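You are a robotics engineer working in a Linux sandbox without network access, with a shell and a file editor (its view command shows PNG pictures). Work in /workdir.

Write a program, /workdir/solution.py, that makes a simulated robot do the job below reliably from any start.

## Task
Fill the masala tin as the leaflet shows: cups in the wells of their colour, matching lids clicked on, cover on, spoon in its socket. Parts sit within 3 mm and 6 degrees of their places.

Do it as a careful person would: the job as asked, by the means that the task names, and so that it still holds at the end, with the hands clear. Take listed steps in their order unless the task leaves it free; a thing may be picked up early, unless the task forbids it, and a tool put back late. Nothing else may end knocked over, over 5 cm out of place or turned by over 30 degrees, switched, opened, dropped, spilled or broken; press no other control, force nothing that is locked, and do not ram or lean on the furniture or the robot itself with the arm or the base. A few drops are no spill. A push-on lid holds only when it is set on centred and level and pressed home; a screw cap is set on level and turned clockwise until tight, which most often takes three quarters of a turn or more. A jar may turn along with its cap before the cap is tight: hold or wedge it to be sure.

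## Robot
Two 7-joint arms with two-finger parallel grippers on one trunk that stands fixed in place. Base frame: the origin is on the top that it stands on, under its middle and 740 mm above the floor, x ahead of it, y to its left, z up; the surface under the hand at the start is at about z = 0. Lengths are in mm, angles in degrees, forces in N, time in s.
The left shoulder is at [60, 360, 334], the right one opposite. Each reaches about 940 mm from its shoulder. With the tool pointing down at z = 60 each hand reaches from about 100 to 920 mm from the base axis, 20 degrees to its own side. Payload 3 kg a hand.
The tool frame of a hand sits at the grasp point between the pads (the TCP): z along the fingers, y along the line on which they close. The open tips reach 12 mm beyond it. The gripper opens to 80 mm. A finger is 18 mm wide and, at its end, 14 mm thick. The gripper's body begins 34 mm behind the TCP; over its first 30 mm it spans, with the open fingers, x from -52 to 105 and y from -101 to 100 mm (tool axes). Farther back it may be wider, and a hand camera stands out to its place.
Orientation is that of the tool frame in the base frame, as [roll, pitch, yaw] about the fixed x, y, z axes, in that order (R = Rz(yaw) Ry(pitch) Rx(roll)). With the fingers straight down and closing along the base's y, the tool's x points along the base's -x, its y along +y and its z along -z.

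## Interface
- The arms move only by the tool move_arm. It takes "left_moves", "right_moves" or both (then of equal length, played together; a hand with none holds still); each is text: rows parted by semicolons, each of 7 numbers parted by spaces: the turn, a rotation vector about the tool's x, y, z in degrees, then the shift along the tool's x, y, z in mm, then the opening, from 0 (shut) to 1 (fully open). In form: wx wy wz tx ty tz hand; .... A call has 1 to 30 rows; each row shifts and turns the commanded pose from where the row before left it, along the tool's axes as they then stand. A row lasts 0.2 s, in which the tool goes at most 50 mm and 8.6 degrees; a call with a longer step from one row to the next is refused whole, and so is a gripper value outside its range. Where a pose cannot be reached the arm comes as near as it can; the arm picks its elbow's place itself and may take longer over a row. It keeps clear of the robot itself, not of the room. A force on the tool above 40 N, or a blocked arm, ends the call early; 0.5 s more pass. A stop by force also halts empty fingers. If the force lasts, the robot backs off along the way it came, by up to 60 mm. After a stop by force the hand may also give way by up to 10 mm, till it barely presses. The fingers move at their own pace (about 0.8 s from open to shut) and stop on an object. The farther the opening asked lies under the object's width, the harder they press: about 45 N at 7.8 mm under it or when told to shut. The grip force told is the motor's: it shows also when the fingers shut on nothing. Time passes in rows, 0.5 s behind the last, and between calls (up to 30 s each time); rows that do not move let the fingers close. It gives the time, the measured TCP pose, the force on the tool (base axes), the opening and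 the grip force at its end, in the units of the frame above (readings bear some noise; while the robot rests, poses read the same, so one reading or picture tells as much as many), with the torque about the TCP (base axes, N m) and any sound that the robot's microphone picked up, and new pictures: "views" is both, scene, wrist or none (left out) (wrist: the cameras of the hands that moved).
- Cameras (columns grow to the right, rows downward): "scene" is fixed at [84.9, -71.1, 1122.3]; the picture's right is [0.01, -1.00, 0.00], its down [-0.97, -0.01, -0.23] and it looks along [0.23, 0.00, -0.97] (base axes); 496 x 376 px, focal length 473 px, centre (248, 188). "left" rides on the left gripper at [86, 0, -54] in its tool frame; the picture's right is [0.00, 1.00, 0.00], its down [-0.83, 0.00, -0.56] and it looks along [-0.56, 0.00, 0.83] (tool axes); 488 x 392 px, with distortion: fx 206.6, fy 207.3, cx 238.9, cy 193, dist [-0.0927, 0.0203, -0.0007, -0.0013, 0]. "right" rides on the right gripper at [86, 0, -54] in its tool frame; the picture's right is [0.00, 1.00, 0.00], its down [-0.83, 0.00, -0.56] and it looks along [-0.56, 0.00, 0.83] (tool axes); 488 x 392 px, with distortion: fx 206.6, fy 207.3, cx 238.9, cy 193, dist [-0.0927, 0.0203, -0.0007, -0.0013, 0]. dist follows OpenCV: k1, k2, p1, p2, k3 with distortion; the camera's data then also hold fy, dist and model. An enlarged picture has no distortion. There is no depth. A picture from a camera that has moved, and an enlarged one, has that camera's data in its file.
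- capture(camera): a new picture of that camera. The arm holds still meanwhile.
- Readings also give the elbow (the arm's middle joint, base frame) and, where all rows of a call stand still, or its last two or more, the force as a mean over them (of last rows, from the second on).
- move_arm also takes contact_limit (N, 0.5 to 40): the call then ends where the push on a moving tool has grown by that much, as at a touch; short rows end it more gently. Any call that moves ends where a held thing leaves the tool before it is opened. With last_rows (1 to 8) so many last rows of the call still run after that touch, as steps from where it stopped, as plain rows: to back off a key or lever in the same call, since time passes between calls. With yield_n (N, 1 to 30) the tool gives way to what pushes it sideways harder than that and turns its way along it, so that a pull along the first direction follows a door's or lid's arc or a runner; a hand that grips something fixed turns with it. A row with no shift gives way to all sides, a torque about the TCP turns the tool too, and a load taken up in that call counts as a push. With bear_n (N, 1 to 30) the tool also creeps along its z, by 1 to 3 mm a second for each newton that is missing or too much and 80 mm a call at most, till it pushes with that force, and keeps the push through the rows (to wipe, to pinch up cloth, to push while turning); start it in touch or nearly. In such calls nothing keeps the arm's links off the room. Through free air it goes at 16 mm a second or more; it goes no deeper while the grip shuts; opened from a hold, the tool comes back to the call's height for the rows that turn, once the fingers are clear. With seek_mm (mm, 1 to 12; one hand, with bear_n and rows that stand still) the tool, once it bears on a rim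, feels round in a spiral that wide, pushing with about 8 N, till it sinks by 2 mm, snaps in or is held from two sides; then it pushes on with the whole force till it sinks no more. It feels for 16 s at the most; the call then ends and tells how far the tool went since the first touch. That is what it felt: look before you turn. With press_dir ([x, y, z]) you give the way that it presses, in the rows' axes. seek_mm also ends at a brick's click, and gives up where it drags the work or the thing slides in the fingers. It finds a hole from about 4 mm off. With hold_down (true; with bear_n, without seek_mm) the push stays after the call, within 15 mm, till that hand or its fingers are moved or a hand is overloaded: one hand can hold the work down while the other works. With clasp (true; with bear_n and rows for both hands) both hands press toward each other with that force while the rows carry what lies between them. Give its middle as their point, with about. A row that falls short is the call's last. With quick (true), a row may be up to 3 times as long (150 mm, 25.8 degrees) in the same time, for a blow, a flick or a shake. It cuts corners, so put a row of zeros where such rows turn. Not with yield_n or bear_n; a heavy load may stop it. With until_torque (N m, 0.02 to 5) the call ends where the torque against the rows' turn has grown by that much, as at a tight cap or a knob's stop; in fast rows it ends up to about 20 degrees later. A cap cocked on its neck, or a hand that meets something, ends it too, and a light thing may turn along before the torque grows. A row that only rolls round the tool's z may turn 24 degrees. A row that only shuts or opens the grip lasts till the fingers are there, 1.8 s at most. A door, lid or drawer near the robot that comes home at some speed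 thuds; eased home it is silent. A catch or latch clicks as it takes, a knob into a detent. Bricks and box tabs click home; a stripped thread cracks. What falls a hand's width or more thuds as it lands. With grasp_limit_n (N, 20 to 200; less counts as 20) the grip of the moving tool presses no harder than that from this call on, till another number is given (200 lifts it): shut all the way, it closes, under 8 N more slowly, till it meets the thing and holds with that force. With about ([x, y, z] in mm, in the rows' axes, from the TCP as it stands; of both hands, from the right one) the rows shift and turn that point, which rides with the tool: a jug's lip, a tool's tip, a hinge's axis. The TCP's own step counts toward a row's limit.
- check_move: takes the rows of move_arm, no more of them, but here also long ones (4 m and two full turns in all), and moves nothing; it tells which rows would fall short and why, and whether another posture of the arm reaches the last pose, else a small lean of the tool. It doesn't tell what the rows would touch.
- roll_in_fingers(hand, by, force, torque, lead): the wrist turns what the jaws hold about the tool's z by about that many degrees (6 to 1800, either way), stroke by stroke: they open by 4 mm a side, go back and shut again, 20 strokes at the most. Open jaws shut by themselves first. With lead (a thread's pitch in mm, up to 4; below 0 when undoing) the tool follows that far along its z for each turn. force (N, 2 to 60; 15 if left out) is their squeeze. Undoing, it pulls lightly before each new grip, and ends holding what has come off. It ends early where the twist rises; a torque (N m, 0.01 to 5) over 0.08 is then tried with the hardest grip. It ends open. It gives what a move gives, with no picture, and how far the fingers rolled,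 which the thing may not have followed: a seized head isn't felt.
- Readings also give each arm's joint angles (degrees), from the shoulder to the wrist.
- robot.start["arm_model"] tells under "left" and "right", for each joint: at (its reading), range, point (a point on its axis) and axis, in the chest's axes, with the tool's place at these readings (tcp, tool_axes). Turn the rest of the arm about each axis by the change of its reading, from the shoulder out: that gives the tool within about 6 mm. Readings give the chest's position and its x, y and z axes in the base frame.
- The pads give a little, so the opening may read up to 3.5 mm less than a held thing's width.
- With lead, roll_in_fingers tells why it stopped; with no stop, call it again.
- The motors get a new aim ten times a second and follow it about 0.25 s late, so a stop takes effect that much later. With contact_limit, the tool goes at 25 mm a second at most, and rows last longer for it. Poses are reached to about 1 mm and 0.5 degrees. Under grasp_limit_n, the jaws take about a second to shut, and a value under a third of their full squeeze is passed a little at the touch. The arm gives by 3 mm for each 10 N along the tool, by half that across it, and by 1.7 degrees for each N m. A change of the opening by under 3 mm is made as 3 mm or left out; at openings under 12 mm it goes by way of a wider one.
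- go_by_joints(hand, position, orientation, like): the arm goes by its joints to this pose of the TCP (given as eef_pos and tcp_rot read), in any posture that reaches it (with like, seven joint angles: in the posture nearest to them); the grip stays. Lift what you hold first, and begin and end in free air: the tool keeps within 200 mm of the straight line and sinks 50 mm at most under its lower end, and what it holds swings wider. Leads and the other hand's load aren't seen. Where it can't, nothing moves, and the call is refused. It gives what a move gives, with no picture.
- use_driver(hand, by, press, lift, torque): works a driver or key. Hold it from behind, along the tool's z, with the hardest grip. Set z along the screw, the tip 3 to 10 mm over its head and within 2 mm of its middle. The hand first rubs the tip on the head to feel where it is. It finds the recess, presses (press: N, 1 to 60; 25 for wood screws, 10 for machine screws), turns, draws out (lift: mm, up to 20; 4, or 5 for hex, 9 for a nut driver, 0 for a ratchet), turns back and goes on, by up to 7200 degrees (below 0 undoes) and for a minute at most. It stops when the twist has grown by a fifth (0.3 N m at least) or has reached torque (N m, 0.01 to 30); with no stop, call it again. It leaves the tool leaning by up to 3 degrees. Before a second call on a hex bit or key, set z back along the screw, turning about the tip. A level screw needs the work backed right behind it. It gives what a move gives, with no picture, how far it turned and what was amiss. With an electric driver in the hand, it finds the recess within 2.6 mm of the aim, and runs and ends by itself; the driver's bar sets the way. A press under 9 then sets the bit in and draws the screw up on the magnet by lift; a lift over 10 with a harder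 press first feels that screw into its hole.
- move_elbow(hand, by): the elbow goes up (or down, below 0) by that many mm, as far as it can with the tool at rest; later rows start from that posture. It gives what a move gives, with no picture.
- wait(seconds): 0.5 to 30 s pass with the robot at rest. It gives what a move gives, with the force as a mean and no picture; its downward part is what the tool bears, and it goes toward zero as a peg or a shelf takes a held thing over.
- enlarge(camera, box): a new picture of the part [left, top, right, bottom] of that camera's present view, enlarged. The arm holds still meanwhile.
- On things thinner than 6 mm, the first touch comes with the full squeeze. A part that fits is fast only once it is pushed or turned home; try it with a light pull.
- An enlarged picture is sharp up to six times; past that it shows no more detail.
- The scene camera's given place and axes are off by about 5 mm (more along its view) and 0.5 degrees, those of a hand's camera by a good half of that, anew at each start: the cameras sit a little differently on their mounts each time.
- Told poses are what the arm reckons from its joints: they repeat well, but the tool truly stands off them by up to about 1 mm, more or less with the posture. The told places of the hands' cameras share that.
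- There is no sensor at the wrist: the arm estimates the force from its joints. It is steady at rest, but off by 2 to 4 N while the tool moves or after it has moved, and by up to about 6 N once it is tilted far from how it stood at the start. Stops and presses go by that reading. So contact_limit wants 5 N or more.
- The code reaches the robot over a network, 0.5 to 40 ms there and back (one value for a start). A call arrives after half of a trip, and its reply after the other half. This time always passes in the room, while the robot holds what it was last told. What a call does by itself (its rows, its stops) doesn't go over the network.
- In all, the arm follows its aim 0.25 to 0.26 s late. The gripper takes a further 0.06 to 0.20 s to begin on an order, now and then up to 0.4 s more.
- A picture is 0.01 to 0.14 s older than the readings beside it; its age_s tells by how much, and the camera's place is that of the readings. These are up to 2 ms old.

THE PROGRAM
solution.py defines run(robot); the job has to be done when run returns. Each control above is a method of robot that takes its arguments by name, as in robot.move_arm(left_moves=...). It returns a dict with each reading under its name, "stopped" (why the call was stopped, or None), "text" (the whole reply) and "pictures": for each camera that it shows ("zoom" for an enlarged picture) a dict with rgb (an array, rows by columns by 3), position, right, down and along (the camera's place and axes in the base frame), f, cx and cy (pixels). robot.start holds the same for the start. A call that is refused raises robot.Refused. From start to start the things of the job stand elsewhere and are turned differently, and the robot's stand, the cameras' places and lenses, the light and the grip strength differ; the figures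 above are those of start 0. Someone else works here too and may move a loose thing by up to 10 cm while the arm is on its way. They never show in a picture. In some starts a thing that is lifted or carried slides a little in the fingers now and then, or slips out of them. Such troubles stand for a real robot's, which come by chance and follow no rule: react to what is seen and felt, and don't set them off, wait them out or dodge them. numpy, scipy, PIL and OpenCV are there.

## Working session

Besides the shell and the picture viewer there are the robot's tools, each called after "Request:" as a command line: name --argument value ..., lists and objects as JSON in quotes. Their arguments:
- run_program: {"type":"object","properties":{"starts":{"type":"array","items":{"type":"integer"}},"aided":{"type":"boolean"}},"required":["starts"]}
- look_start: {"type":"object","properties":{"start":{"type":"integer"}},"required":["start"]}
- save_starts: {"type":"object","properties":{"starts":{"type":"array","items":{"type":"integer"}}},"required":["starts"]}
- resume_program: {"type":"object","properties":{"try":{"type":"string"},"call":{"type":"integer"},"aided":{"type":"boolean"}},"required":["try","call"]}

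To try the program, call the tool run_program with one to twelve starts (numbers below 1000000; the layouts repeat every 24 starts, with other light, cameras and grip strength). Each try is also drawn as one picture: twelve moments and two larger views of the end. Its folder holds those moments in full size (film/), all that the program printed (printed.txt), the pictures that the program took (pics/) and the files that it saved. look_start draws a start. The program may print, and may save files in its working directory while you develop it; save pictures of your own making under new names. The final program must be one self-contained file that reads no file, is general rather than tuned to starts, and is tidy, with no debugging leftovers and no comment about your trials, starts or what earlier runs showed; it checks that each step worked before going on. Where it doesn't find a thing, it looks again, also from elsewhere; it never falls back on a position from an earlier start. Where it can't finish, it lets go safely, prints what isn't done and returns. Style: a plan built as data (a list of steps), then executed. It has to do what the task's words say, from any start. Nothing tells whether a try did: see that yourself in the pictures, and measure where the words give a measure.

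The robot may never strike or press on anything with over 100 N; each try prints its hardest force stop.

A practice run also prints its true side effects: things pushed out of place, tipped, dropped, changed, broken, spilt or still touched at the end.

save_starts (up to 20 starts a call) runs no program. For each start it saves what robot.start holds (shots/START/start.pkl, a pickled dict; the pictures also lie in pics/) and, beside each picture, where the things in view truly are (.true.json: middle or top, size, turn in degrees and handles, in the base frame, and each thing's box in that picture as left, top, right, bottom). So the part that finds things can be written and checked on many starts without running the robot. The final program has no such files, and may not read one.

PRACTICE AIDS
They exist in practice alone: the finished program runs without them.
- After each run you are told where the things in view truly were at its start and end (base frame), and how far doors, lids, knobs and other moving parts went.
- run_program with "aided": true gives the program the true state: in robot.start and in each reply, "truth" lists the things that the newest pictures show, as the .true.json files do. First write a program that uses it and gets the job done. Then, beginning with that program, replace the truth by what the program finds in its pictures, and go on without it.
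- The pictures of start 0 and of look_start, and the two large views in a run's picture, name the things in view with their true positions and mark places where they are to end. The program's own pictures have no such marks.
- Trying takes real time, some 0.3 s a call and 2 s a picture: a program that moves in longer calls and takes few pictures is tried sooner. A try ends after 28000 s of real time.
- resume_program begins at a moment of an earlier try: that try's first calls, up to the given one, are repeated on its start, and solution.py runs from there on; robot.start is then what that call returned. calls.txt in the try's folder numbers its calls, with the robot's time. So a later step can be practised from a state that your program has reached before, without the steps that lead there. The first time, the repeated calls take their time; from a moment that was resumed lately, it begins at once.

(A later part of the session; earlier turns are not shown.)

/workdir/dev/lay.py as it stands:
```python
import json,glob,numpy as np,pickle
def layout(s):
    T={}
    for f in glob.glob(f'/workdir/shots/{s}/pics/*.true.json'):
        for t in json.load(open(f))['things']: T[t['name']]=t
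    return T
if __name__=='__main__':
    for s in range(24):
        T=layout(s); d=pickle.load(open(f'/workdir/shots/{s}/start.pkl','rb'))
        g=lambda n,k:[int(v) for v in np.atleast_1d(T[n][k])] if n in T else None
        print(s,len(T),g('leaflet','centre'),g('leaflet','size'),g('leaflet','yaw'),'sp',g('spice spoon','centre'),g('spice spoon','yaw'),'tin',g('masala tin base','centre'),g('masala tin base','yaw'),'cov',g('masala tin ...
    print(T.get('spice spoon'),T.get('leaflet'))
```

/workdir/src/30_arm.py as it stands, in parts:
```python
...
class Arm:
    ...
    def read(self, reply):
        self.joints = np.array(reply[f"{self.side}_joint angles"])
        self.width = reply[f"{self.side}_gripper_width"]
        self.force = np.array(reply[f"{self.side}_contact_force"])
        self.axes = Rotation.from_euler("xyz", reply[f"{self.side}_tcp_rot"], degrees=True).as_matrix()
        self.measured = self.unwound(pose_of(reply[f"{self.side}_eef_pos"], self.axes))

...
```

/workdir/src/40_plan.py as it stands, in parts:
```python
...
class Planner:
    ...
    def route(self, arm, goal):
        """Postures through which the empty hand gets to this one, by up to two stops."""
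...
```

```bash
cd /workdir; cat src/70_job.py; cat dev/dbg.py dev/mk.sh dev/lg.sh
```

```text
# -------------------------------------------------------------------- the job

# Rounds of places to look at the table from, for the left hand: x, y, z, the headings that will do, pitch.
SURVEYS = [
    [(410, 130, 340, (0,), 0), (410, 130, 340, (0,), 34), (410, 480, 340, (0,), 34)],
    [(x, y, 260, (180, 135, 225, 90, 270, 0), 0) for x, y in ((250, 100), (250, 600), (480, 350), (480, 0))],
    [(x, y, 200, (270, 90, 315, 45, 180, 0), 15) for x, y in ((200, 50), (350, 300), (450, 560), (200, 620), (450, 100))],
]
TOUCH = 8.0                          # N at which a careful descent ends
ATTEMPTS = 8


class Job:
    """The steps of the plan, and the moves that they are made of."""

    def __init__(self, robot):
        self.arms = [Arm(robot, side) for side in SIDES]
        self.bench = Bench()
        self.planner = Planner(self.arms, self.bench)
        self.eyes = Eyes(self.arms, self.bench)

    # ---- getting about with an empty hand

    def travel(self, arm, goal):
        for posture in self.planner.route(arm, goal):
            arm.swing(posture)

    def park(self, arm):
        if np.abs(arm.joints - self.planner.parked[arm]).max() > 10:
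            self.travel(arm, self.planner.parked[arm])

    def go(self, arm, posture):
        self.park(self.planner.other(arm))
        self.travel(arm, posture)

    def peek(self, arm, poses):
        """A list with a view from one of these poses; it is empty if none can be reached."""
        posture = self.planner.outlook(arm, np.array(poses, float))
        if posture is None:
            return []
        self.go(arm, posture)
        return [self.eyes.look(arm)]

    def survey(self, stations):
        views = []
        for arm in self.arms:
            self.park(self.planner.other(arm))
            arm.fingers(FULL_OPENING)
            for x, y, z, headings, pitch in stations:
                views += self.peek(arm, [(x, y, z, heading, pitch) * MIRROR[arm.side] for heading in headings])
        return views

    def look_round(self, arm, point, headings=(0, 90, 180, 270), height=130):
        """Views of a point from these sides."""
        return [view for heading in headings for view in self.peek(
            arm, [(*(point[:2] - 20 * unit(heading + turn)), height + rise, heading + turn, 0)
                  for rise in (0, 50, 100) for turn in (0, 20, -20)])]

    def study_tin(self):
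        """Look at the tin from all sides with both cameras; gives those views."""
        views = [view for arm in self.arms for view in self.look_round(arm, self.bench.tin.place)]
        self.eyes.calibrate(views)
        self.eyes.find_socket(views)
        return views

    def find_lost(self):
        """Look for what is lost, from more and more places."""
        for stations in SURVEYS:
            lost = self.bench.lost()
            if lost:
                self.eyes.find(self.survey(stations))
            if self.bench.tin in lost and not self.bench.tin.lost:
                self.study_tin()
        if self.bench.lost():
            raise Trouble(f"not found: {', '.join(thing.name for thing in self.bench.lost())}")

    # ---- taking and leaving things

    def approach(self, arm, thing, pose):
        if arm.slide(pose, touch=TOUCH):
            thing.lost = True
            raise Trouble(f"the hand met something over the {thing.name}")

    def take(self, thing, transfer):
        """Look at the thing from close by, grip it and lift it; gives the rest of the way."""
        arm, hold, kind = transfer.arm, transfer.hold, KINDS[thing.kind]
        self.planner.failed.append((arm, hold.hand(thing.facing([transfer.heading]))[0]))
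        self.park(self.planner.other(arm))
        arm.fingers(kind.opening)
        self.go(arm, transfer.posture)
        self.eyes.review(self.eyes.look_closely(arm, thing.middle, kind.zoom), thing)

        grasp, way = arm.unwound(hold.hand(thing.facing([transfer.heading]))[0]), arm.unwound(transfer.way)
        way[0, [0, 1, 3, 4]] = grasp[[0, 1, 3, 4]]
        descent = [backed(grasp, HOVER), grasp]
        if not self.planner.is_clear(arm, descent, thing, kind.opening) or not arm.in_reach([*descent, *way[:-1]]):
            raise Trouble(f"no room to take the {thing.name} that way")
        arm.slide(descent[0])
        arm.way_out = descent[0]
        self.approach(arm, thing, backed(grasp, LAST_LOOK, 0))
        if not self.eyes.confirm([self.eyes.look(arm)], thing, 5):
            raise Trouble(f"the {thing.name} isn't where it was")
        place = thing.facing([transfer.heading])[0]
        self.approach(arm, thing, arm.unwound(hold.hand(place)))
        if thing.kind == "spoon" and abs(wrap(place[3] - thing.place[3])) > 8:      # turn it into line, and let it settle
            arm.fingers(0)
            arm.fingers(kind.width + LOOSE)
        if not arm.grip(thing, place, kind.width):
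            thing.lost = True
            raise Trouble(f"the {thing.name} wasn't between the fingers")
        self.planner.failed.pop()
        arm.slide(way[0], shift=25)
        return way[1:]

    def let_go(self, arm):
        thing, arm.held = arm.held, None
        thing.place = arm.hold.place(arm.measured)
        arm.way_out = raised(arm.pose, max(30, FREE_HEIGHT - arm.pose[2]))
        arm.fingers(round(arm.width + LOOSE))
        arm.withdraw()

    def hand_over(self, giver):
        """The other hand takes the spoon by its bowl, so that it can hang straight down; gives that arm."""
        spoon, taker = giver.held, self.planner.other(giver)
        spoon.place = giver.hold.place(giver.measured)
        posture = self.planner.outlook(taker, backed(BY_THE_BOWL.hand(spoon.place), HOVER)[None], parked=False)
        if posture is None:
            raise Trouble("no room to hand the spoon over")
        views = self.eyes.look_closely(giver, spoon.place[:3], 1.5)[1:]
        taker.fingers(BOWL_WIDTH + 30)
        self.travel(taker, posture)
        taker.way_out = taker.pose
        self.eyes.in_hand(views + self.eyes.look_closely(taker, spoon.middle, 2.5), giver)
        if taker.slide(taker.unwound(BY_THE_BOWL.hand(spoon.place)), touch=TOUCH) or not taker.grip(spoon, spoon.place, BOWL_WIDTH):
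            raise Trouble("the spoon's bowl wasn't between the fingers")
        giver.held, giver.way_out = None, backed(giver.pose, 130)
        giver.fingers(KINDS["spoon"].opening)
        giver.withdraw()
        self.park(giver)
        return taker

    def set_down(self, arm, way):
        """Bring what the hand holds along the way to its end, and leave it on the table there."""
        thing, goal = arm.held, way[-1]
        arm.slide(*way[:-1])
        arm.slide(raised(goal, 16), shift=20)
        arm.slide(raised(goal, -5), shift=3, touch=6)
        if arm.measured[2] > goal[2] + 11:
            raise Trouble(f"the {thing.name} didn't come to rest on the table")
        self.let_go(arm)
        thing.place[[2, 4]] = HANDLE_RADIUS * (thing.kind == "spoon"), 0

    def shift_aside(self, thing):
        transfer = self.planner.aside(thing)
        if transfer is None:
            self.planner.failed.clear()
            raise Trouble(f"no way to take the {thing.name}")
        self.set_down(transfer.arm, self.take(thing, transfer))

    # ---- seating things

    def aim(self, arm):
        """With the thing held over its seat, look at both; gives the hand's pose that seats it."""
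        thing, tin = arm.held, self.bench.tin
        heading = arm.hold.place(arm.measured)[3]
        seat = raised(self.bench.home(thing), KINDS[thing.kind].entry)
        views = self.eyes.look_closely(arm, (seat[:3] + arm.hold.place(arm.measured)[:3]) / 2, min(2.2, KINDS[thing.kind].zoom))
        self.eyes.in_hand(views, arm)
        if not self.eyes.confirm(views, tin):
            raise Trouble("the tin isn't where it was")
        goal = turned(self.bench.home(thing), [heading])[0]
        if thing.kind == "lid":
            cup = self.bench.things[f"{thing.spice} cup"]
            sight = self.eyes.sight(views, cup).search((3, 3, 0, 0, 0)).refine((2, 2, 1, 0, 0))
            goal[:2] = (goal[:2] + sight.place[:2]) / 2
        elif thing.kind == "spoon":
            goal[:2] += self.eyes.sight(views, tin, shape="socket").refine((2, 2, 0, 0, 0)).place[:2] - tin.place[:2]
        return arm.hold.hand(goal)

    def lower_in(self, arm, goal):
        """Bring the held thing down into its seat, feeling for it if need be; tells whether it went home."""
        kind = arm.held.kind
        entry, lid = KINDS[kind].entry, kind == "lid"
        arm.slide(np.r_[goal[:2], arm.pose[2], goal[3:]], raised(goal, entry + 12), shift=20)
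        arm.slide(raised(goal, entry + 4), shift=10)
        arm.snapped = False
        arm.slide(raised(goal, -3), shift=2.5, touch=TOUCH)
        if arm.measured[2] > goal[2] + 3:
            arm.press(28 if lid else 12, seek=5)
        for force in (28, 34):
            if lid and not arm.snapped and arm.measured[2] < goal[2] + 3:
                arm.press(force)
        return arm.snapped if lid else arm.measured[2] < goal[2] + 3

    def is_home(self, views, thing):
        sight = self.eyes.sight(views, thing).search((3, 3, 0, 0, 0)).refine((2, 2, 0, 0, 0))
        return sight.score > DOUBTFUL and length((sight.place - thing.place)[:2]) < 5.5

    # ---- the steps

    def draw_back(self):
        for arm in self.arms:
            arm.slide(np.array([min(arm.pose[0], 440), arm.pose[1], 340, 0, 0]))

    def study(self):
        """Find the leaflet and the tin, calibrate both cameras on the tin, then find all the parts."""
        views = self.survey(SURVEYS[0])
        self.eyes.find_leaflet(views)
        self.eyes.find(views, ("cover", "tin"))
        if self.bench.tin.lost:
            raise Trouble("the tin wasn't found")
        close = self.study_tin()
        self.eyes.read_wells(close)
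        self.bench.things["cover"].lost = True
        self.eyes.find(views + close[::2])
        self.find_lost()

    def lay_ready(self, name):
        """Lay a thing where it can still be taken when the tin is full."""
        thing = self.bench.things[name]
        self.find_lost()
        if not self.planner.is_handy(thing):
            self.shift_aside(thing)

    def seat(self, name):
        thing = self.bench.things[name]
        self.find_lost()
        for _ in range(3):
            transfer = self.planner.homeward(thing)
            if transfer:
                break
            self.shift_aside(thing)
        else:
            raise Trouble(f"no way to bring the {name} home")
        arm, way = transfer.arm, self.take(thing, transfer)
        if thing.kind == "spoon":
            arm.slide(*way)
            arm = self.hand_over(arm)
            way = self.planner.onward(arm, self.bench.home(thing)[None])
        arm.slide(*way[:-1])
        for _ in range(3):
            goal = self.aim(arm)
            if self.lower_in(arm, goal):
                break
            arm.slide(np.r_[goal[:2], way[-2, 2], goal[3:]], shift=10)
        else:
            raise Trouble(f"the {name} wouldn't go home")
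        self.let_go(arm)
        thing.home = True
        self.bench.put(thing, self.bench.home(thing))
        if thing.kind != "spoon" and not self.is_home([self.eyes.look(arm)], thing):
            views = self.look_round(arm, thing.place)
            if not (self.eyes.confirm(views, self.bench.tin, 12) and self.is_home(views, thing)):
                thing.home, thing.lost = False, True
                raise Trouble(f"the {name} doesn't sit right")

    def clear_away(self):
        for arm in self.arms:
            self.park(arm)

    # ---- when a step has failed

    def recover(self):
        """Leave both hands empty and in free air."""
        for arm in self.arms:
            if arm.slipped:
                arm.held.place, arm.held.lost, arm.held = None, True, None
                arm.way_out = raised(arm.pose, max(10, 150 - arm.pose[2]))
            elif arm.held:
                self.set_down(arm, self.planner.put_away(arm))
            arm.withdraw()


LEAFLET_CUPS = ("masala", "fennel", "chilli", "turmeric", "coriander", "cumin", "mustard")
LEAFLET_LIDS = ("fennel", "chilli", "turmeric", "masala", "coriander", "cumin", "mustard")

PLAN = [
    ("draw the hands back", Job.draw_back),
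    ("find the parts", Job.study),
    ("lay the spoon ready", Job.lay_ready, "spoon"),
    *((f"{spice} cup into its well", Job.seat, f"{spice} cup") for spice in LEAFLET_CUPS),
    *((f"{spice} lid onto its cup", Job.seat, f"{spice} lid") for spice in LEAFLET_LIDS),
    ("cover onto the tin", Job.seat, "cover"),
    ("spoon into its socket", Job.seat, "spoon"),
    ("hands clear", Job.clear_away),
]


def attempt(job, title, step, *arguments):
    """Do a step, trying again after trouble; tells whether it got done."""
    for _ in range(ATTEMPTS):
        try:
            job.recover()
            step(job, *arguments)
            return True
        except Trouble as trouble:
            print(f"{title}: {trouble}")
    return False


def run(robot):
    job = Job(robot)
    for done, step in enumerate(PLAN):
        if not attempt(job, *step):
            attempt(job, "hands clear", Job.clear_away)
            print("Not done:", "; ".join(title for title, *_ in PLAN[done:]))
            return
    print("The masala tin is filled and closed.")


# ==== debug wrapper
import pickle, time, traceback
def log(*a):
    s=' '.join(str(np.round(x,1).tolist()).replace(', ',',') if isinstance(x,np.ndarray) else (f'{x:.2f}' if isinstance(x,(float,np.floating)) else str(x)) for x in a)
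    open('log.txt','a').write(s+'\n')
def extra(r): return [l for l in r['text'].split('\n') if not l.startswith(('t:','left_','right_','chest','left joints','right joints','pictures','stops so far'))]
TRUTH={}; SEEN=[]; JOB=[]; NPIC=[0]; T0=[0]
NAME={'masala tin base':'tin','masala tin cover':'cover','spice spoon':'spoon'}
def true_place(n):
    t=TRUTH.get(n)
    if t is None or n not in SEEN: return None
    c=np.array(t['centre'][:2])
    if n=='tin': return np.r_[c-14.5*unit(t['yaw']),0,t['yaw'],0]
    return np.r_[c,t['foot_top_z'][0],t['yaw'],t['tilt']]
def err(t):
    p=true_place(t.name)
    if p is None or t.place is None: return '?'
    q=t.place[:3].copy()
    if t.kind=='spoon': q=q+thing_axes(t.place)@(12.5,0,0); return f"{np.round(q-TRUTH['spoon']['centre'],1)} tilt {p[4]} yaw {p[3]}"
    return f'{np.round(q-p[:3],1)} tilt {p[4]:.0f}'
_call=Arm.call
def call(self,control,**k):
    try: r=_call(self,control,**k)
    except Refusal as e: log('   refused' if control=='go_by_joints' else '##  REFUSED',control,str(e)[-40:],np.array(k.get('position',0))); raise
    T0[0]=r.get('t',T0[0])
    if 'truth' in r and r.get('pictures'):
        t=r['truth']; t=t['things'] if isinstance(t,dict) else t
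        TRUTH.update({NAME.get(x['name'],x['name']):x for x in t}); SEEN[:]=[NAME.get(x['name'],x['name']) for x in t]
    if control in('move_arm','go_by_joints'):
        log('     ',self.side[0],control[:4],r['t'],self.measured,'F',self.force,'w',self.width,{a:b for a,b in k.items() if a in('contact_limit','bear_n','seek_mm')} or '',extra(r) or '')
    if control=='check_move' and 'every row is in reach' not in r['text']: log('## check',r['text'][:300].replace('\n',' | '))
    if control in('capture','enlarge'): self.pic=list(r['pictures'].values())[0]
    return r
Arm.call=call
_look=Eyes.look
def look(self,arm,box=None):
    v=_look(self,arm,box); q=dict(arm.pic); q['rgb']=cv2.imencode('.png',q['rgb'])[1]; b=self.bench
    with open('d.pkl','ab') as f: pickle.dump(dict(n=NPIC[0],t=T0[0],tag=STEP[0],zoom=box is not None,side=arm.side,pose=arm.measured,axes=arm.axes,width=arm.width,joints=[a.joints for a in self.arms],pic=q,spheres=v.spheres,cast=v.cast,mounts=[a.mount for a in self.arms],truth=dict(TRUTH),seen=list(SEEN),held=arm.held and arm.held.name,hold=arm.hold and (arm.hold.offset,arm.hold.turn,arm.hold.lean),things={n:(None if t.place is None else t.place.copy(),t.home,t.lost) for n,t in b.things.items()},wells=b.wells,leaflet=(b.leaflet.foot,b.leaflet.along,b.leaflet.half)),f)
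    log('      pic',NPIC[0]); NPIC[0]+=1
    return v
Eyes.look=look
STEP=['']
def wrapm(cls,name,after=None,before=None):
    f=getattr(cls,name)
    def g(self,*a,**k):
        pre=before(self,*a) if before else None
        t0=time.process_time(); r=f(self,*a,**k)
        if after: after(self,r,pre,time.process_time()-t0,*a)
        return r
    setattr(cls,name,g)
LAST=[]
_refine=Sight.refine
def refine(self,spread): r=_refine(self,spread); LAST.append(self); del LAST[:-3]; return r
Sight.refine=refine
wrapm(Eyes,'find',lambda s,r,pre,dt,*a: log('#  find',r,f'{dt:.0f}s',[f'{t.name}:'+('LOST' if t.lost else f'{t.place[:3].round()} {err(t)}' if len(pre)<4 else err(t)[:-7]) for t in pre]),lambda s,*a:s.bench.lost())
wrapm(Eyes,'calibrate',lambda s,r,pre,dt,v: log('#  calib',len(v),[a.mount.round(1).tolist() for a in s.arms],s.bench.tin.place,err(s.bench.tin)))
wrapm(Eyes,'read_wells',lambda s,r,pre,dt,v: log('#  wells',s.bench.tin.place,true_place('tin'),{k:int(round(bearing(w))) for k,w in s.bench.wells.items()},s.bench.leaflet))
wrapm(Eyes,'confirm',lambda s,r,pre,dt,v,t,*a: log('   ' if r else '## ','confirm',t.name,r,LAST[-1].score,LAST[-1].misfit(t),'by',(LAST[-1].place-pre)[:4],'err',err(t)),lambda s,v,t,*a:t.place.copy())
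wrapm(Eyes,'in_hand',lambda s,r,pre,dt,v,arm: log('## SLID' if LAST[-1].score>LAST[-2].score+.1 else '   ','in hand',[round(x.score,2) for x in LAST[-2:]],(arm.held.place-pre),'err',err(arm.held)),lambda s,v,arm:arm.held.place.copy())
wrapm(Job,'take',None,lambda s,t,tr: log('#  take',t.name,tr.arm.side,t.place,'lean',tr.hold.lean,'turn',tr.hold.turn,'h',tr.heading,'merit',tr.merit,'to',tr.way[-1]))
wrapm(Job,'lower_in',lambda s,r,pre,dt,arm,goal: log('#  lower',r,'dz',(arm.measured-goal)[2],'dxy',(arm.measured-goal)[:2],'snap',arm.snapped))
wrapm(Job,'is_home',lambda s,r,pre,dt,v,t: log('#  ' if r else '## ','is_home',t.name,r,LAST[-1].score,(LAST[-1].place-t.place)[:2],'err',err(t)))
for _n in ('homeward','aside','is_handy','put_away'): wrapm(Planner,_n,lambda s,r,pre,dt,*a,_n=_n: dt>6 and log('   plan',_n,f'{dt:.0f}s',r is not None))
_attempt=attempt
def attempt(job,title,step,*a):
    STEP[0]=title; log('# STEP',title,T0[0]); JOB[:]=[job]
    return _attempt(job,title,step,*a)
_print=print
def print(*a): log('## PRINT',T0[0],*a); _print(*a)
_run=run
def run(robot):
    try: _run(robot)
    except Exception: log('## CRASH',traceback.format_exc()); raise
    log('# END',T0[0],[f'{t.name}:{err(t)}' for t in JOB[0].bench.things.values() if t.kind in('spoon','cover','tin')])
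#!/bin/bash
cd /workdir; cat src/[0-9]*.py "$@" > solution.py; python3 -m pyflakes solution.py 2>/dev/null | head; python3 -c "import solution"; rm -rf __pycache__
#!/bin/bash
# short log of runs
for d in /workdir/runs/$1*; do echo "=== $d"; grep -v '^      ' $d/log.txt | grep -v -e '^#  find' -e '^#  calib' -e '^#  wells' | cut -c1-${2:-190}; done
```

```bash
cd /workdir; cat dev/p1.py dev/p4.py dev/vb2.py dev/ed.py; cat dev/x3.py; nproc; ls shots | head -40; ls runs
```

```text
from vb2 import *
from lay import layout
np.set_printoptions(suppress=True,linewidth=200,precision=0)
ANG={'masala': 0, 'fennel': -30, 'chilli': 30, 'turmeric': 90, 'coriander': 150, 'cumin': -150, 'mustard': -90}
def setup(s):
    arms=arms_of(s); b=Bench(); T=layout(s)
    for n,t in T.items():
        c=np.array(t['centre'][:2])
        if n=='masala tin base': b.tin.place=np.r_[c-14.5*unit(t['yaw']),0,t['yaw'],0]
        elif n=='masala tin cover': b.things['cover'].place=np.r_[c,0,0,0]
        elif n=='spice spoon': b.things['spoon'].place=np.r_[c-12.5*unit(-90),6,-90,0]
        elif n!='leaflet': b.things[n].place=np.r_[c,0,0,0]
    for t in b.things.values(): t.lost=False
    b.wells={k:69*unit(a)*(k!='masala') for k,a in ANG.items()}
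    b.leaflet=Leaflet(np.array([618,b.tin.place[1]]),90,225); P=Planner(arms,b)
    for a in arms: a.joints=P.parked[a]
    return arms,b,P
def rt(P,tr,t):
    tr.arm.opening=KINDS[t.kind].opening
    return len(P.route(tr.arm,tr.posture) or []) or 'X'
if __name__=='__main__':
  for s in map(int,sys.argv[1:]):
    arms,b,P=setup(s); out=[]; t0=time.time()
    for n in [x+' cup' for x in LEAFLET_CUPS]+[x+' lid' for x in LEAFLET_LIDS]+['cover']:
        t=b.things[n]
        if t.place is None: t.home=True; t.place=b.home(t); continue
        tr=P.homeward(t)
        if tr is None:
            tr=P.aside(t)
            out.append(f'<{t.kind}{t.place[:2]}:'+('NONE>' if tr is None else f'{tr.hold.lean}{tr.arm.side[0]} m{tr.merit:.0f}/{rt(P,tr,t)}>'))
        else:
            r=rt(P,tr,t); out.append(f'{tr.merit:.0f}/{r}' if tr.merit<25 or r=='X' else '.')
        t.home=True; t.place=b.home(t)
    print(s,f'{time.time()-t0:.0f}s',' '.join(out),flush=True)
from p1 import *
for s in map(int,sys.argv[1:]):
    arms,b,P=setup(s); sp=b.things['spoon']; t0=time.time(); out=[s,sp.place[:2]]
    if not P.is_handy(sp):
        tr=P.aside(sp)
        if tr is None: print(s,'NONE'); continue
        sp.place=tr.hold.place(tr.way[-1]); out+=['relay',tr.arm.side,tr.heading+90,tr.hold.turn,tr.hold.lean,round(tr.merit),rt(P,tr,sp),sp.place]
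    P.bench=b.finished(); tr=P.homeward(sp); A=tr.arm; B=P.other(A); out+=['final',A.side,round(tr.heading-sp.place[3]),round(tr.merit),rt(P,tr,sp)]
    q=A.chain.sweep(tr.posture,np.array([[backed(tr.way[0],0),*tr.way]]),P.room(A,sp),12)[0][0]; A.joints=q
    g=BY_THE_BOWL.hand(MEETING*MIRROR[B.side]); qb=P.outlook(B,backed(g,HOVER)[None],parked=False)
    if s in (): print(q,qb,len(P.route(B,qb)),B.chain.sweep(qb,np.array([[backed(g,HOVER),g]]),P.room(B,sp,parked=False),50))
    print(*out,f'{time.time()-t0:.0f}s',flush=True)
import glob,pickle,time,sys
exec(''.join(open(f).read() for f in sorted(glob.glob('/workdir/src/[0-7]*.py'))))
from ds import *
np.set_printoptions(suppress=True,linewidth=200,precision=1)
class R: pass
def arms_of(start):
    r=R(); r.start=pickle.load(open(f'/workdir/shots/{start%24}/start.pkl','rb')); return [Arm(r,x) for x in SIDES]
def view(d,arms,mounts=None):
    a=arms[SIDES.index(d['side'])]
    for x,m in zip(arms,mounts or d['mounts']): x.mount=m
    v=View(d['pic'],a,d['spheres']); v.colour=d['pic']['rgb'].astype('f4'); v.cast=d['cast']; v.tone-=d['cast']; return v
def views(D,idx,arms):
    out=[]
    for i in idx:
        v=view(D[i],arms,D[-1]['mounts'])
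        if D[i]['zoom']: v.tone-=D[i-1]['cast']
        out.append(v)
    return out
def bench_of(d):
    b=Bench()
    for n,(p,h,l) in d['things'].items():
        t=b.things[n]; t.place,t.home,t.lost=(None if p is None else p.copy()),h,l
    b.wells=d['wells']; b.leaflet=Leaflet(*d['leaflet']); return b
def tplace(d,n):
    t=d['truth'][n]; c=np.array(t['centre'][:2])
    if n=='tin': return np.r_[c-14.5*unit(t['yaw']),0,t['yaw'],0]
    return np.r_[c,t['foot_top_z'][0],0,0]
def draw(v,pts,sc=2,im=None,col=(0,255,0)):
    if im is None: im=cv2.resize(np.clip(255*(v.colour/255)**.7,0,255).astype('u1'),None,fx=sc,fy=sc,interpolation=cv2.INTER_CUBIC)
    for u in v.project(pts): cv2.circle(im,tuple(int(x*16) for x in (u+.5)*sc-.5),12,col,-1,cv2.LINE_AA,4)
    return im
def sub(p,a,b):
    p='/workdir/'+p; s=open(p).read(); assert s.count(a)==1,(p,s.count(a),a); open(p,'w').write(s.replace(a,b))
def between(p,a,z,b):
    """replace from the start of a up to (not including) z"""
    p='/workdir/'+p; s=open(p).read(); assert s.count(a)==1,(p,s.count(a),a); i=s.index(a); j=s.index(z,i) if z else len(s); open(p,'w').write(s[:i]+b+s[j:])

MODE=2
def run(robot):
    side='left'
    def mv(rows,**k):
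        r=robot.move_arm(**{side+'_moves':rows},**k); print(r['t'],np.round(r[side+'_eef_pos'],1),r[side+'_contact_force'],k,[l[:150] for l in r['text'].split('\n') if l.startswith(('stop','heard'))]); return r
    rest='0 0 0 0 0 0 0'
    if MODE==0:
        r=mv(';'.join([rest]*10),bear_n=28); mv('0 0 0 0 0 -6.18 0')
    if MODE==1:
        r=mv(';'.join([rest]*10),bear_n=28); mv(';'.join([rest]*4),bear_n=2); mv('0 0 0 0 0 -1 0'); mv(rest)
    if MODE==2:
        for f in (14,20,26,32): mv(';'.join(['0 0 0 0 0 1 0']*22),contact_limit=f); mv(rest)
2
0
1
10
11
12
13
14
15
16
17
18
19
2
20
21
22
23
3
4
5
6
7
8
9
002_start1
004_start19
004_start21
005_start20
006_start13
007_start13
008_start13
009_start16
010_start18
011_start0
012_start18
013_start18
013_start22
014_start18
014_start20
014_start22
014_start5
015_start20
015_start5
016_start20
016_start5
017_start20
017_start7
018_start20
018_start7
019_start5
019_start7
020_start24
020_start25
020_start26
020_start27
020_start28
020_start30
020_start31
020_start32
021_start32
022_start25
023_start25
024_start25
```

```bash
cd /workdir/dev; python3 - <<'E'
s=open('p1.py').read()
s=s.replace("    return len(P.route(tr.arm,tr.posture) or []) or 'X'","    try: return len(P.route(tr.arm,tr.posture))\n    except Trouble: return 'X'")
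open('p1.py','w').write(s)
E
(timeout 560 python3 p1.py 0 1 2 3 4 5 6 7 8 9 10 11 > /tmp/a.txt 2>&1 &  timeout 560 python3 p1.py 12 13 14 15 16 17 18 19 20 21 22 23 > /tmp/b.txt 2>&1; wait); cat /tmp/a.txt /tmp/b.txt | cut -c1-220
```

```text
0 18s . . . . . . . <lid[ 102. -239.]:55r m7/1> . . <lid[ 174. -455.]:55r m29/1> . <lid[ 41. 118.]:30r m41/1> .
1 31s <cup[ 48. 190.]:30r m38/1> . <cup[233. 539.]:30l m44/1> <cup[241. 424.]:30r m32/1> . . . <lid[  21. -194.]:-15l m45/1> <lid[104.  37.]:15l m37/1> 21/1 . <lid[ 237. -292.]:15l m32/1> <lid[342. 530.]:15l m51/1> .
2 14s . . 8/1 . . . . . . <lid[ 493. -330.]:0r m55/1> . <lid[ 232. -555.]:30r m32/1> <lid[224. 282.]:-15r m47/1> <cover[ 427. -556.]:0r m53/1>
3 18s . <cup[298. 350.]:15r m52/1> <cup[293. 424.]:30l m41/1> . . . <cup[198. 453.]:45l m27/1> <lid[ 197. -236.]:15l m45/1> <lid[168. 255.]:-30r m33/1> . . . <lid[350. 496.]:15l m51/1> .
4 6s . . . . . . . . . . <lid[ 127. -228.]:-30l m32/1> . .
5 30s . . . . <cup[509. 344.]:0l m55/1> <cup[463. 560.]:0l m55/1> <lid[ 195. -352.]:55r m25/1> <lid[315. 434.]:30l m45/1> <lid[ 115. -187.]:15l m35/1> . <lid[92. 11.]:-30l m33/1> <lid[290. 541.]:15l m42/1> .
6 27s . . . . . . . <lid[ 205. -407.]:45r m20/1> <lid[168. 244.]:-15r m21/1> <lid[344. 387.]:15l m39/1> <lid[ 200. -284.]:-15l m27/1> . . .
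7 25s . <cup[228. 314.]:-15r m25/1> <cup[123. 210.]:-15r m38/1> . . . . <lid[ 205. -501.]:45r m36/1> <lid[189. 116.]:0r m55/1> . . . . .
8 16s . . . . . . . 17/1 . . <lid[ 123. -187.]:15l m40/1> <lid[ 235. -552.]:30r m45/1> . .
9 19s . . . . . . <cup[105. 216.]:-30r m43/1> <lid[ 229. -421.]:15l m25/1> . . <lid[ 242. -529.]:30r m38/1> <lid[  87. -171.]:15l m44/1> . .
10 13s . <cup[135.  81.]:0r m55/1> . . . . . <lid[ 122. -248.]:55r m14/1> . . . <lid[225. 218.]:0r m50/1> .
11 16s 15/1 . . . <cup[443. 449.]:0l m54/1> . . . . . <lid[243. 458.]:30l m21/1> . . .
12 19s <cup[242. 456.]:45l m39/1> . . . . <cup[242. 336.]:30r m40/1> . <lid[ 142. -251.]:55r m23/1> . . . . . .
13 12s . . . 24/1 . . . . . . . 21/1 <lid[270. 374.]:15r m28/1> <cover[ 330. -436.]:15l m48/1>
14 24s <cup[358. 402.]:15l m44/1> <cup[260. 407.]:30r m43/1> . . . . <cup[414. 474.]:0l m54/1> <lid[ 120. -200.]:-15l m46/1> 24/1 <lid[177. 277.]:45l m24/1> . <lid[151. -90.]:0l m55/1> <lid[380. 581.]:0l m44/1> .
15 11s . . . . . . . <lid[ 167. -540.]:30r m24/1> <lid[124. 208.]:-15r m41/1> . <lid[ 220. -450.]:45r m30/1> <lid[ 180. -229.]:-15l m48/1> . .
16 12s . . . . . . . <lid[ 118. -244.]:55r m18/1> <lid[ 59. 151.]:15r m39/1> <lid[234. 364.]:30r m21/1> <lid[ 226. -374.]:-15l m34/1> . . .
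17 11s . . <cup[223. 506.]:30l m30/1> <cup[226. 277.]:-15r m49/1> <cup[308. 388.]:15r m49/1> . . . . . . <lid[ 161. -251.]:-30l m32/1> . .
18 9s . . . . . . <cup[173. 206.]:15r m47/1> . . . <lid[ 247. -471.]:30r m28/1> <lid[ 179. -251.]:-15l m31/1> . .
19 16s . <cup[346. 505.]:15l m50/1> <cup[308. 375.]:15r m51/1> . . . . <lid[ 165. -225.]:-15l m47/1> <lid[155. 196.]:15r m43/1> . . 16/1 . .
20 8s . 10/1 . <cup[ 43. 234.]:55l m4/1> . . . <lid[ 206. -298.]:-15l m27/1> . . . 25/1 . .
21 24s . . . . . . <cup[ 49. 150.]:30r m40/1> <lid[ 140. -246.]:55r m28/1> <lid[143. 238.]:-30r m33/1> <lid[248. 385.]:30r m38/1> . . 20/1 .
22 15s . . . . . . <cup[ 88. 222.]:-30r m20/1> <lid[ 173. -277.]:55r m21/1> . . <lid[ 224. -435.]:30l m23/1> . . .
23 25s . . <cup[129. 193.]:-15r m49/1> . . . . <lid[ 273. -525.]:30r m45/1> . . <lid[ 179. -324.]:55r m5/1> <lid[ 270. -431.]:-15l m35/1> . .
```

```bash
cd /workdir/dev; (timeout 560 python3 p4.py 0 1 2 3 4 5 6 7 8 9 10 11 > /tmp/a.txt 2>&1 &  timeout 560 python3 p4.py 12 13 14 15 16 17 18 19 20 21 22 23 > /tmp/b.txt 2>&1; wait); cat /tmp/a.txt /tmp/b.txt | cut -c1-220
```

```text
0 [ 512. -120.] relay right 20.0 0 0 46 1 [ 500. -221.    6.   45.    0.] final right -40 43 1 8s
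1 [491.  70.] relay left 20.0 0 0 48 1 [ 500.   48.    6. -135.    0.] final right -20 44 1 12s
2 [ 512. -182.] final right -40 41 1 1s
3 [510. 130.] relay left -40.0 0 0 44 1 [ 200.  -40.    6. -180.    0.] final right 0 42 1 7s
4 [ 517. -184.] relay right 40.0 0 0 43 1 [ 500. -310.    6.   45.    0.] final right -40 43 1 3s
5 [506.  80.] relay left 20.0 0 0 48 1 [ 260.  -68.    6. -135.    0.] final right -20 40 1 6s
6 [ 540. -126.] relay right 0.0 0 0 46 1 [260.  86.   6. 225.   0.] final right 40 40 1 4s
7 [530. -72.] final right 40 35 1 0s
8 [ 549. -236.] final right 40 42 1 0s
9 [ 510. -234.] relay left 40.0 0 0 32 1 [ 410.   50.    6. -225.    0.] final right 0 44 1 2s
10 [ 526. -118.] relay right 0.0 0 0 52 1 [590. 142.   6.   0.   0.] final right 0 44 1 3s
11 [506. 146.] relay left -40.0 0 0 45 1 [ 440.  -70.    6. -135.    0.] final right 20 44 1 5s
12 [535.  52.] relay left -20.0 0 0 49 1 [ 500.  -64.    6. -135.    0.] final right -40 43 1 8s
13 [494. -48.] relay right -40.0 0 0 45 1 [ 410.  326.    6. -135.    0.] final right 0 44 1 6s
14 [521. 188.] relay left 0.0 0 0 52 1 [ 500.   90.    6. -135.    0.] final right -40 43 1 9s
15 [ 515. -302.] relay right 0.0 0 0 53 1 [ 500. -312.    6.  -45.    0.] final right 40 43 1 7s
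16 [ 535. -138.] relay right 0.0 0 0 52 1 [410. 318.   6.   0.   0.] final right 0 44 1 8s
17 [539. 124.] relay left 20.0 0 0 46 1 [530.  38.   6.  90.   0.] final right 40 39 1 4s
18 [533. -90.] final right -40 38 1 1s
19 [518.  56.] relay right 0.0 180 0 48 1 [ 590. -418.    6.  -45.    0.] final right 0 44 1 5s
20 [549. -30.] final right -40 38 1 1s
21 [555.   2.] final right 40 42 1 0s
22 [ 550. -154.] final right 40 42 1 0s
23 [ 532. -278.] relay right 0.0 0 0 53 1 [590. 178.   6. -45.   0.] final right 0 44 1 4s
```

```bash
cd /workdir; dev/mk.sh dev/dbg.py
```

```text
(no output)
```

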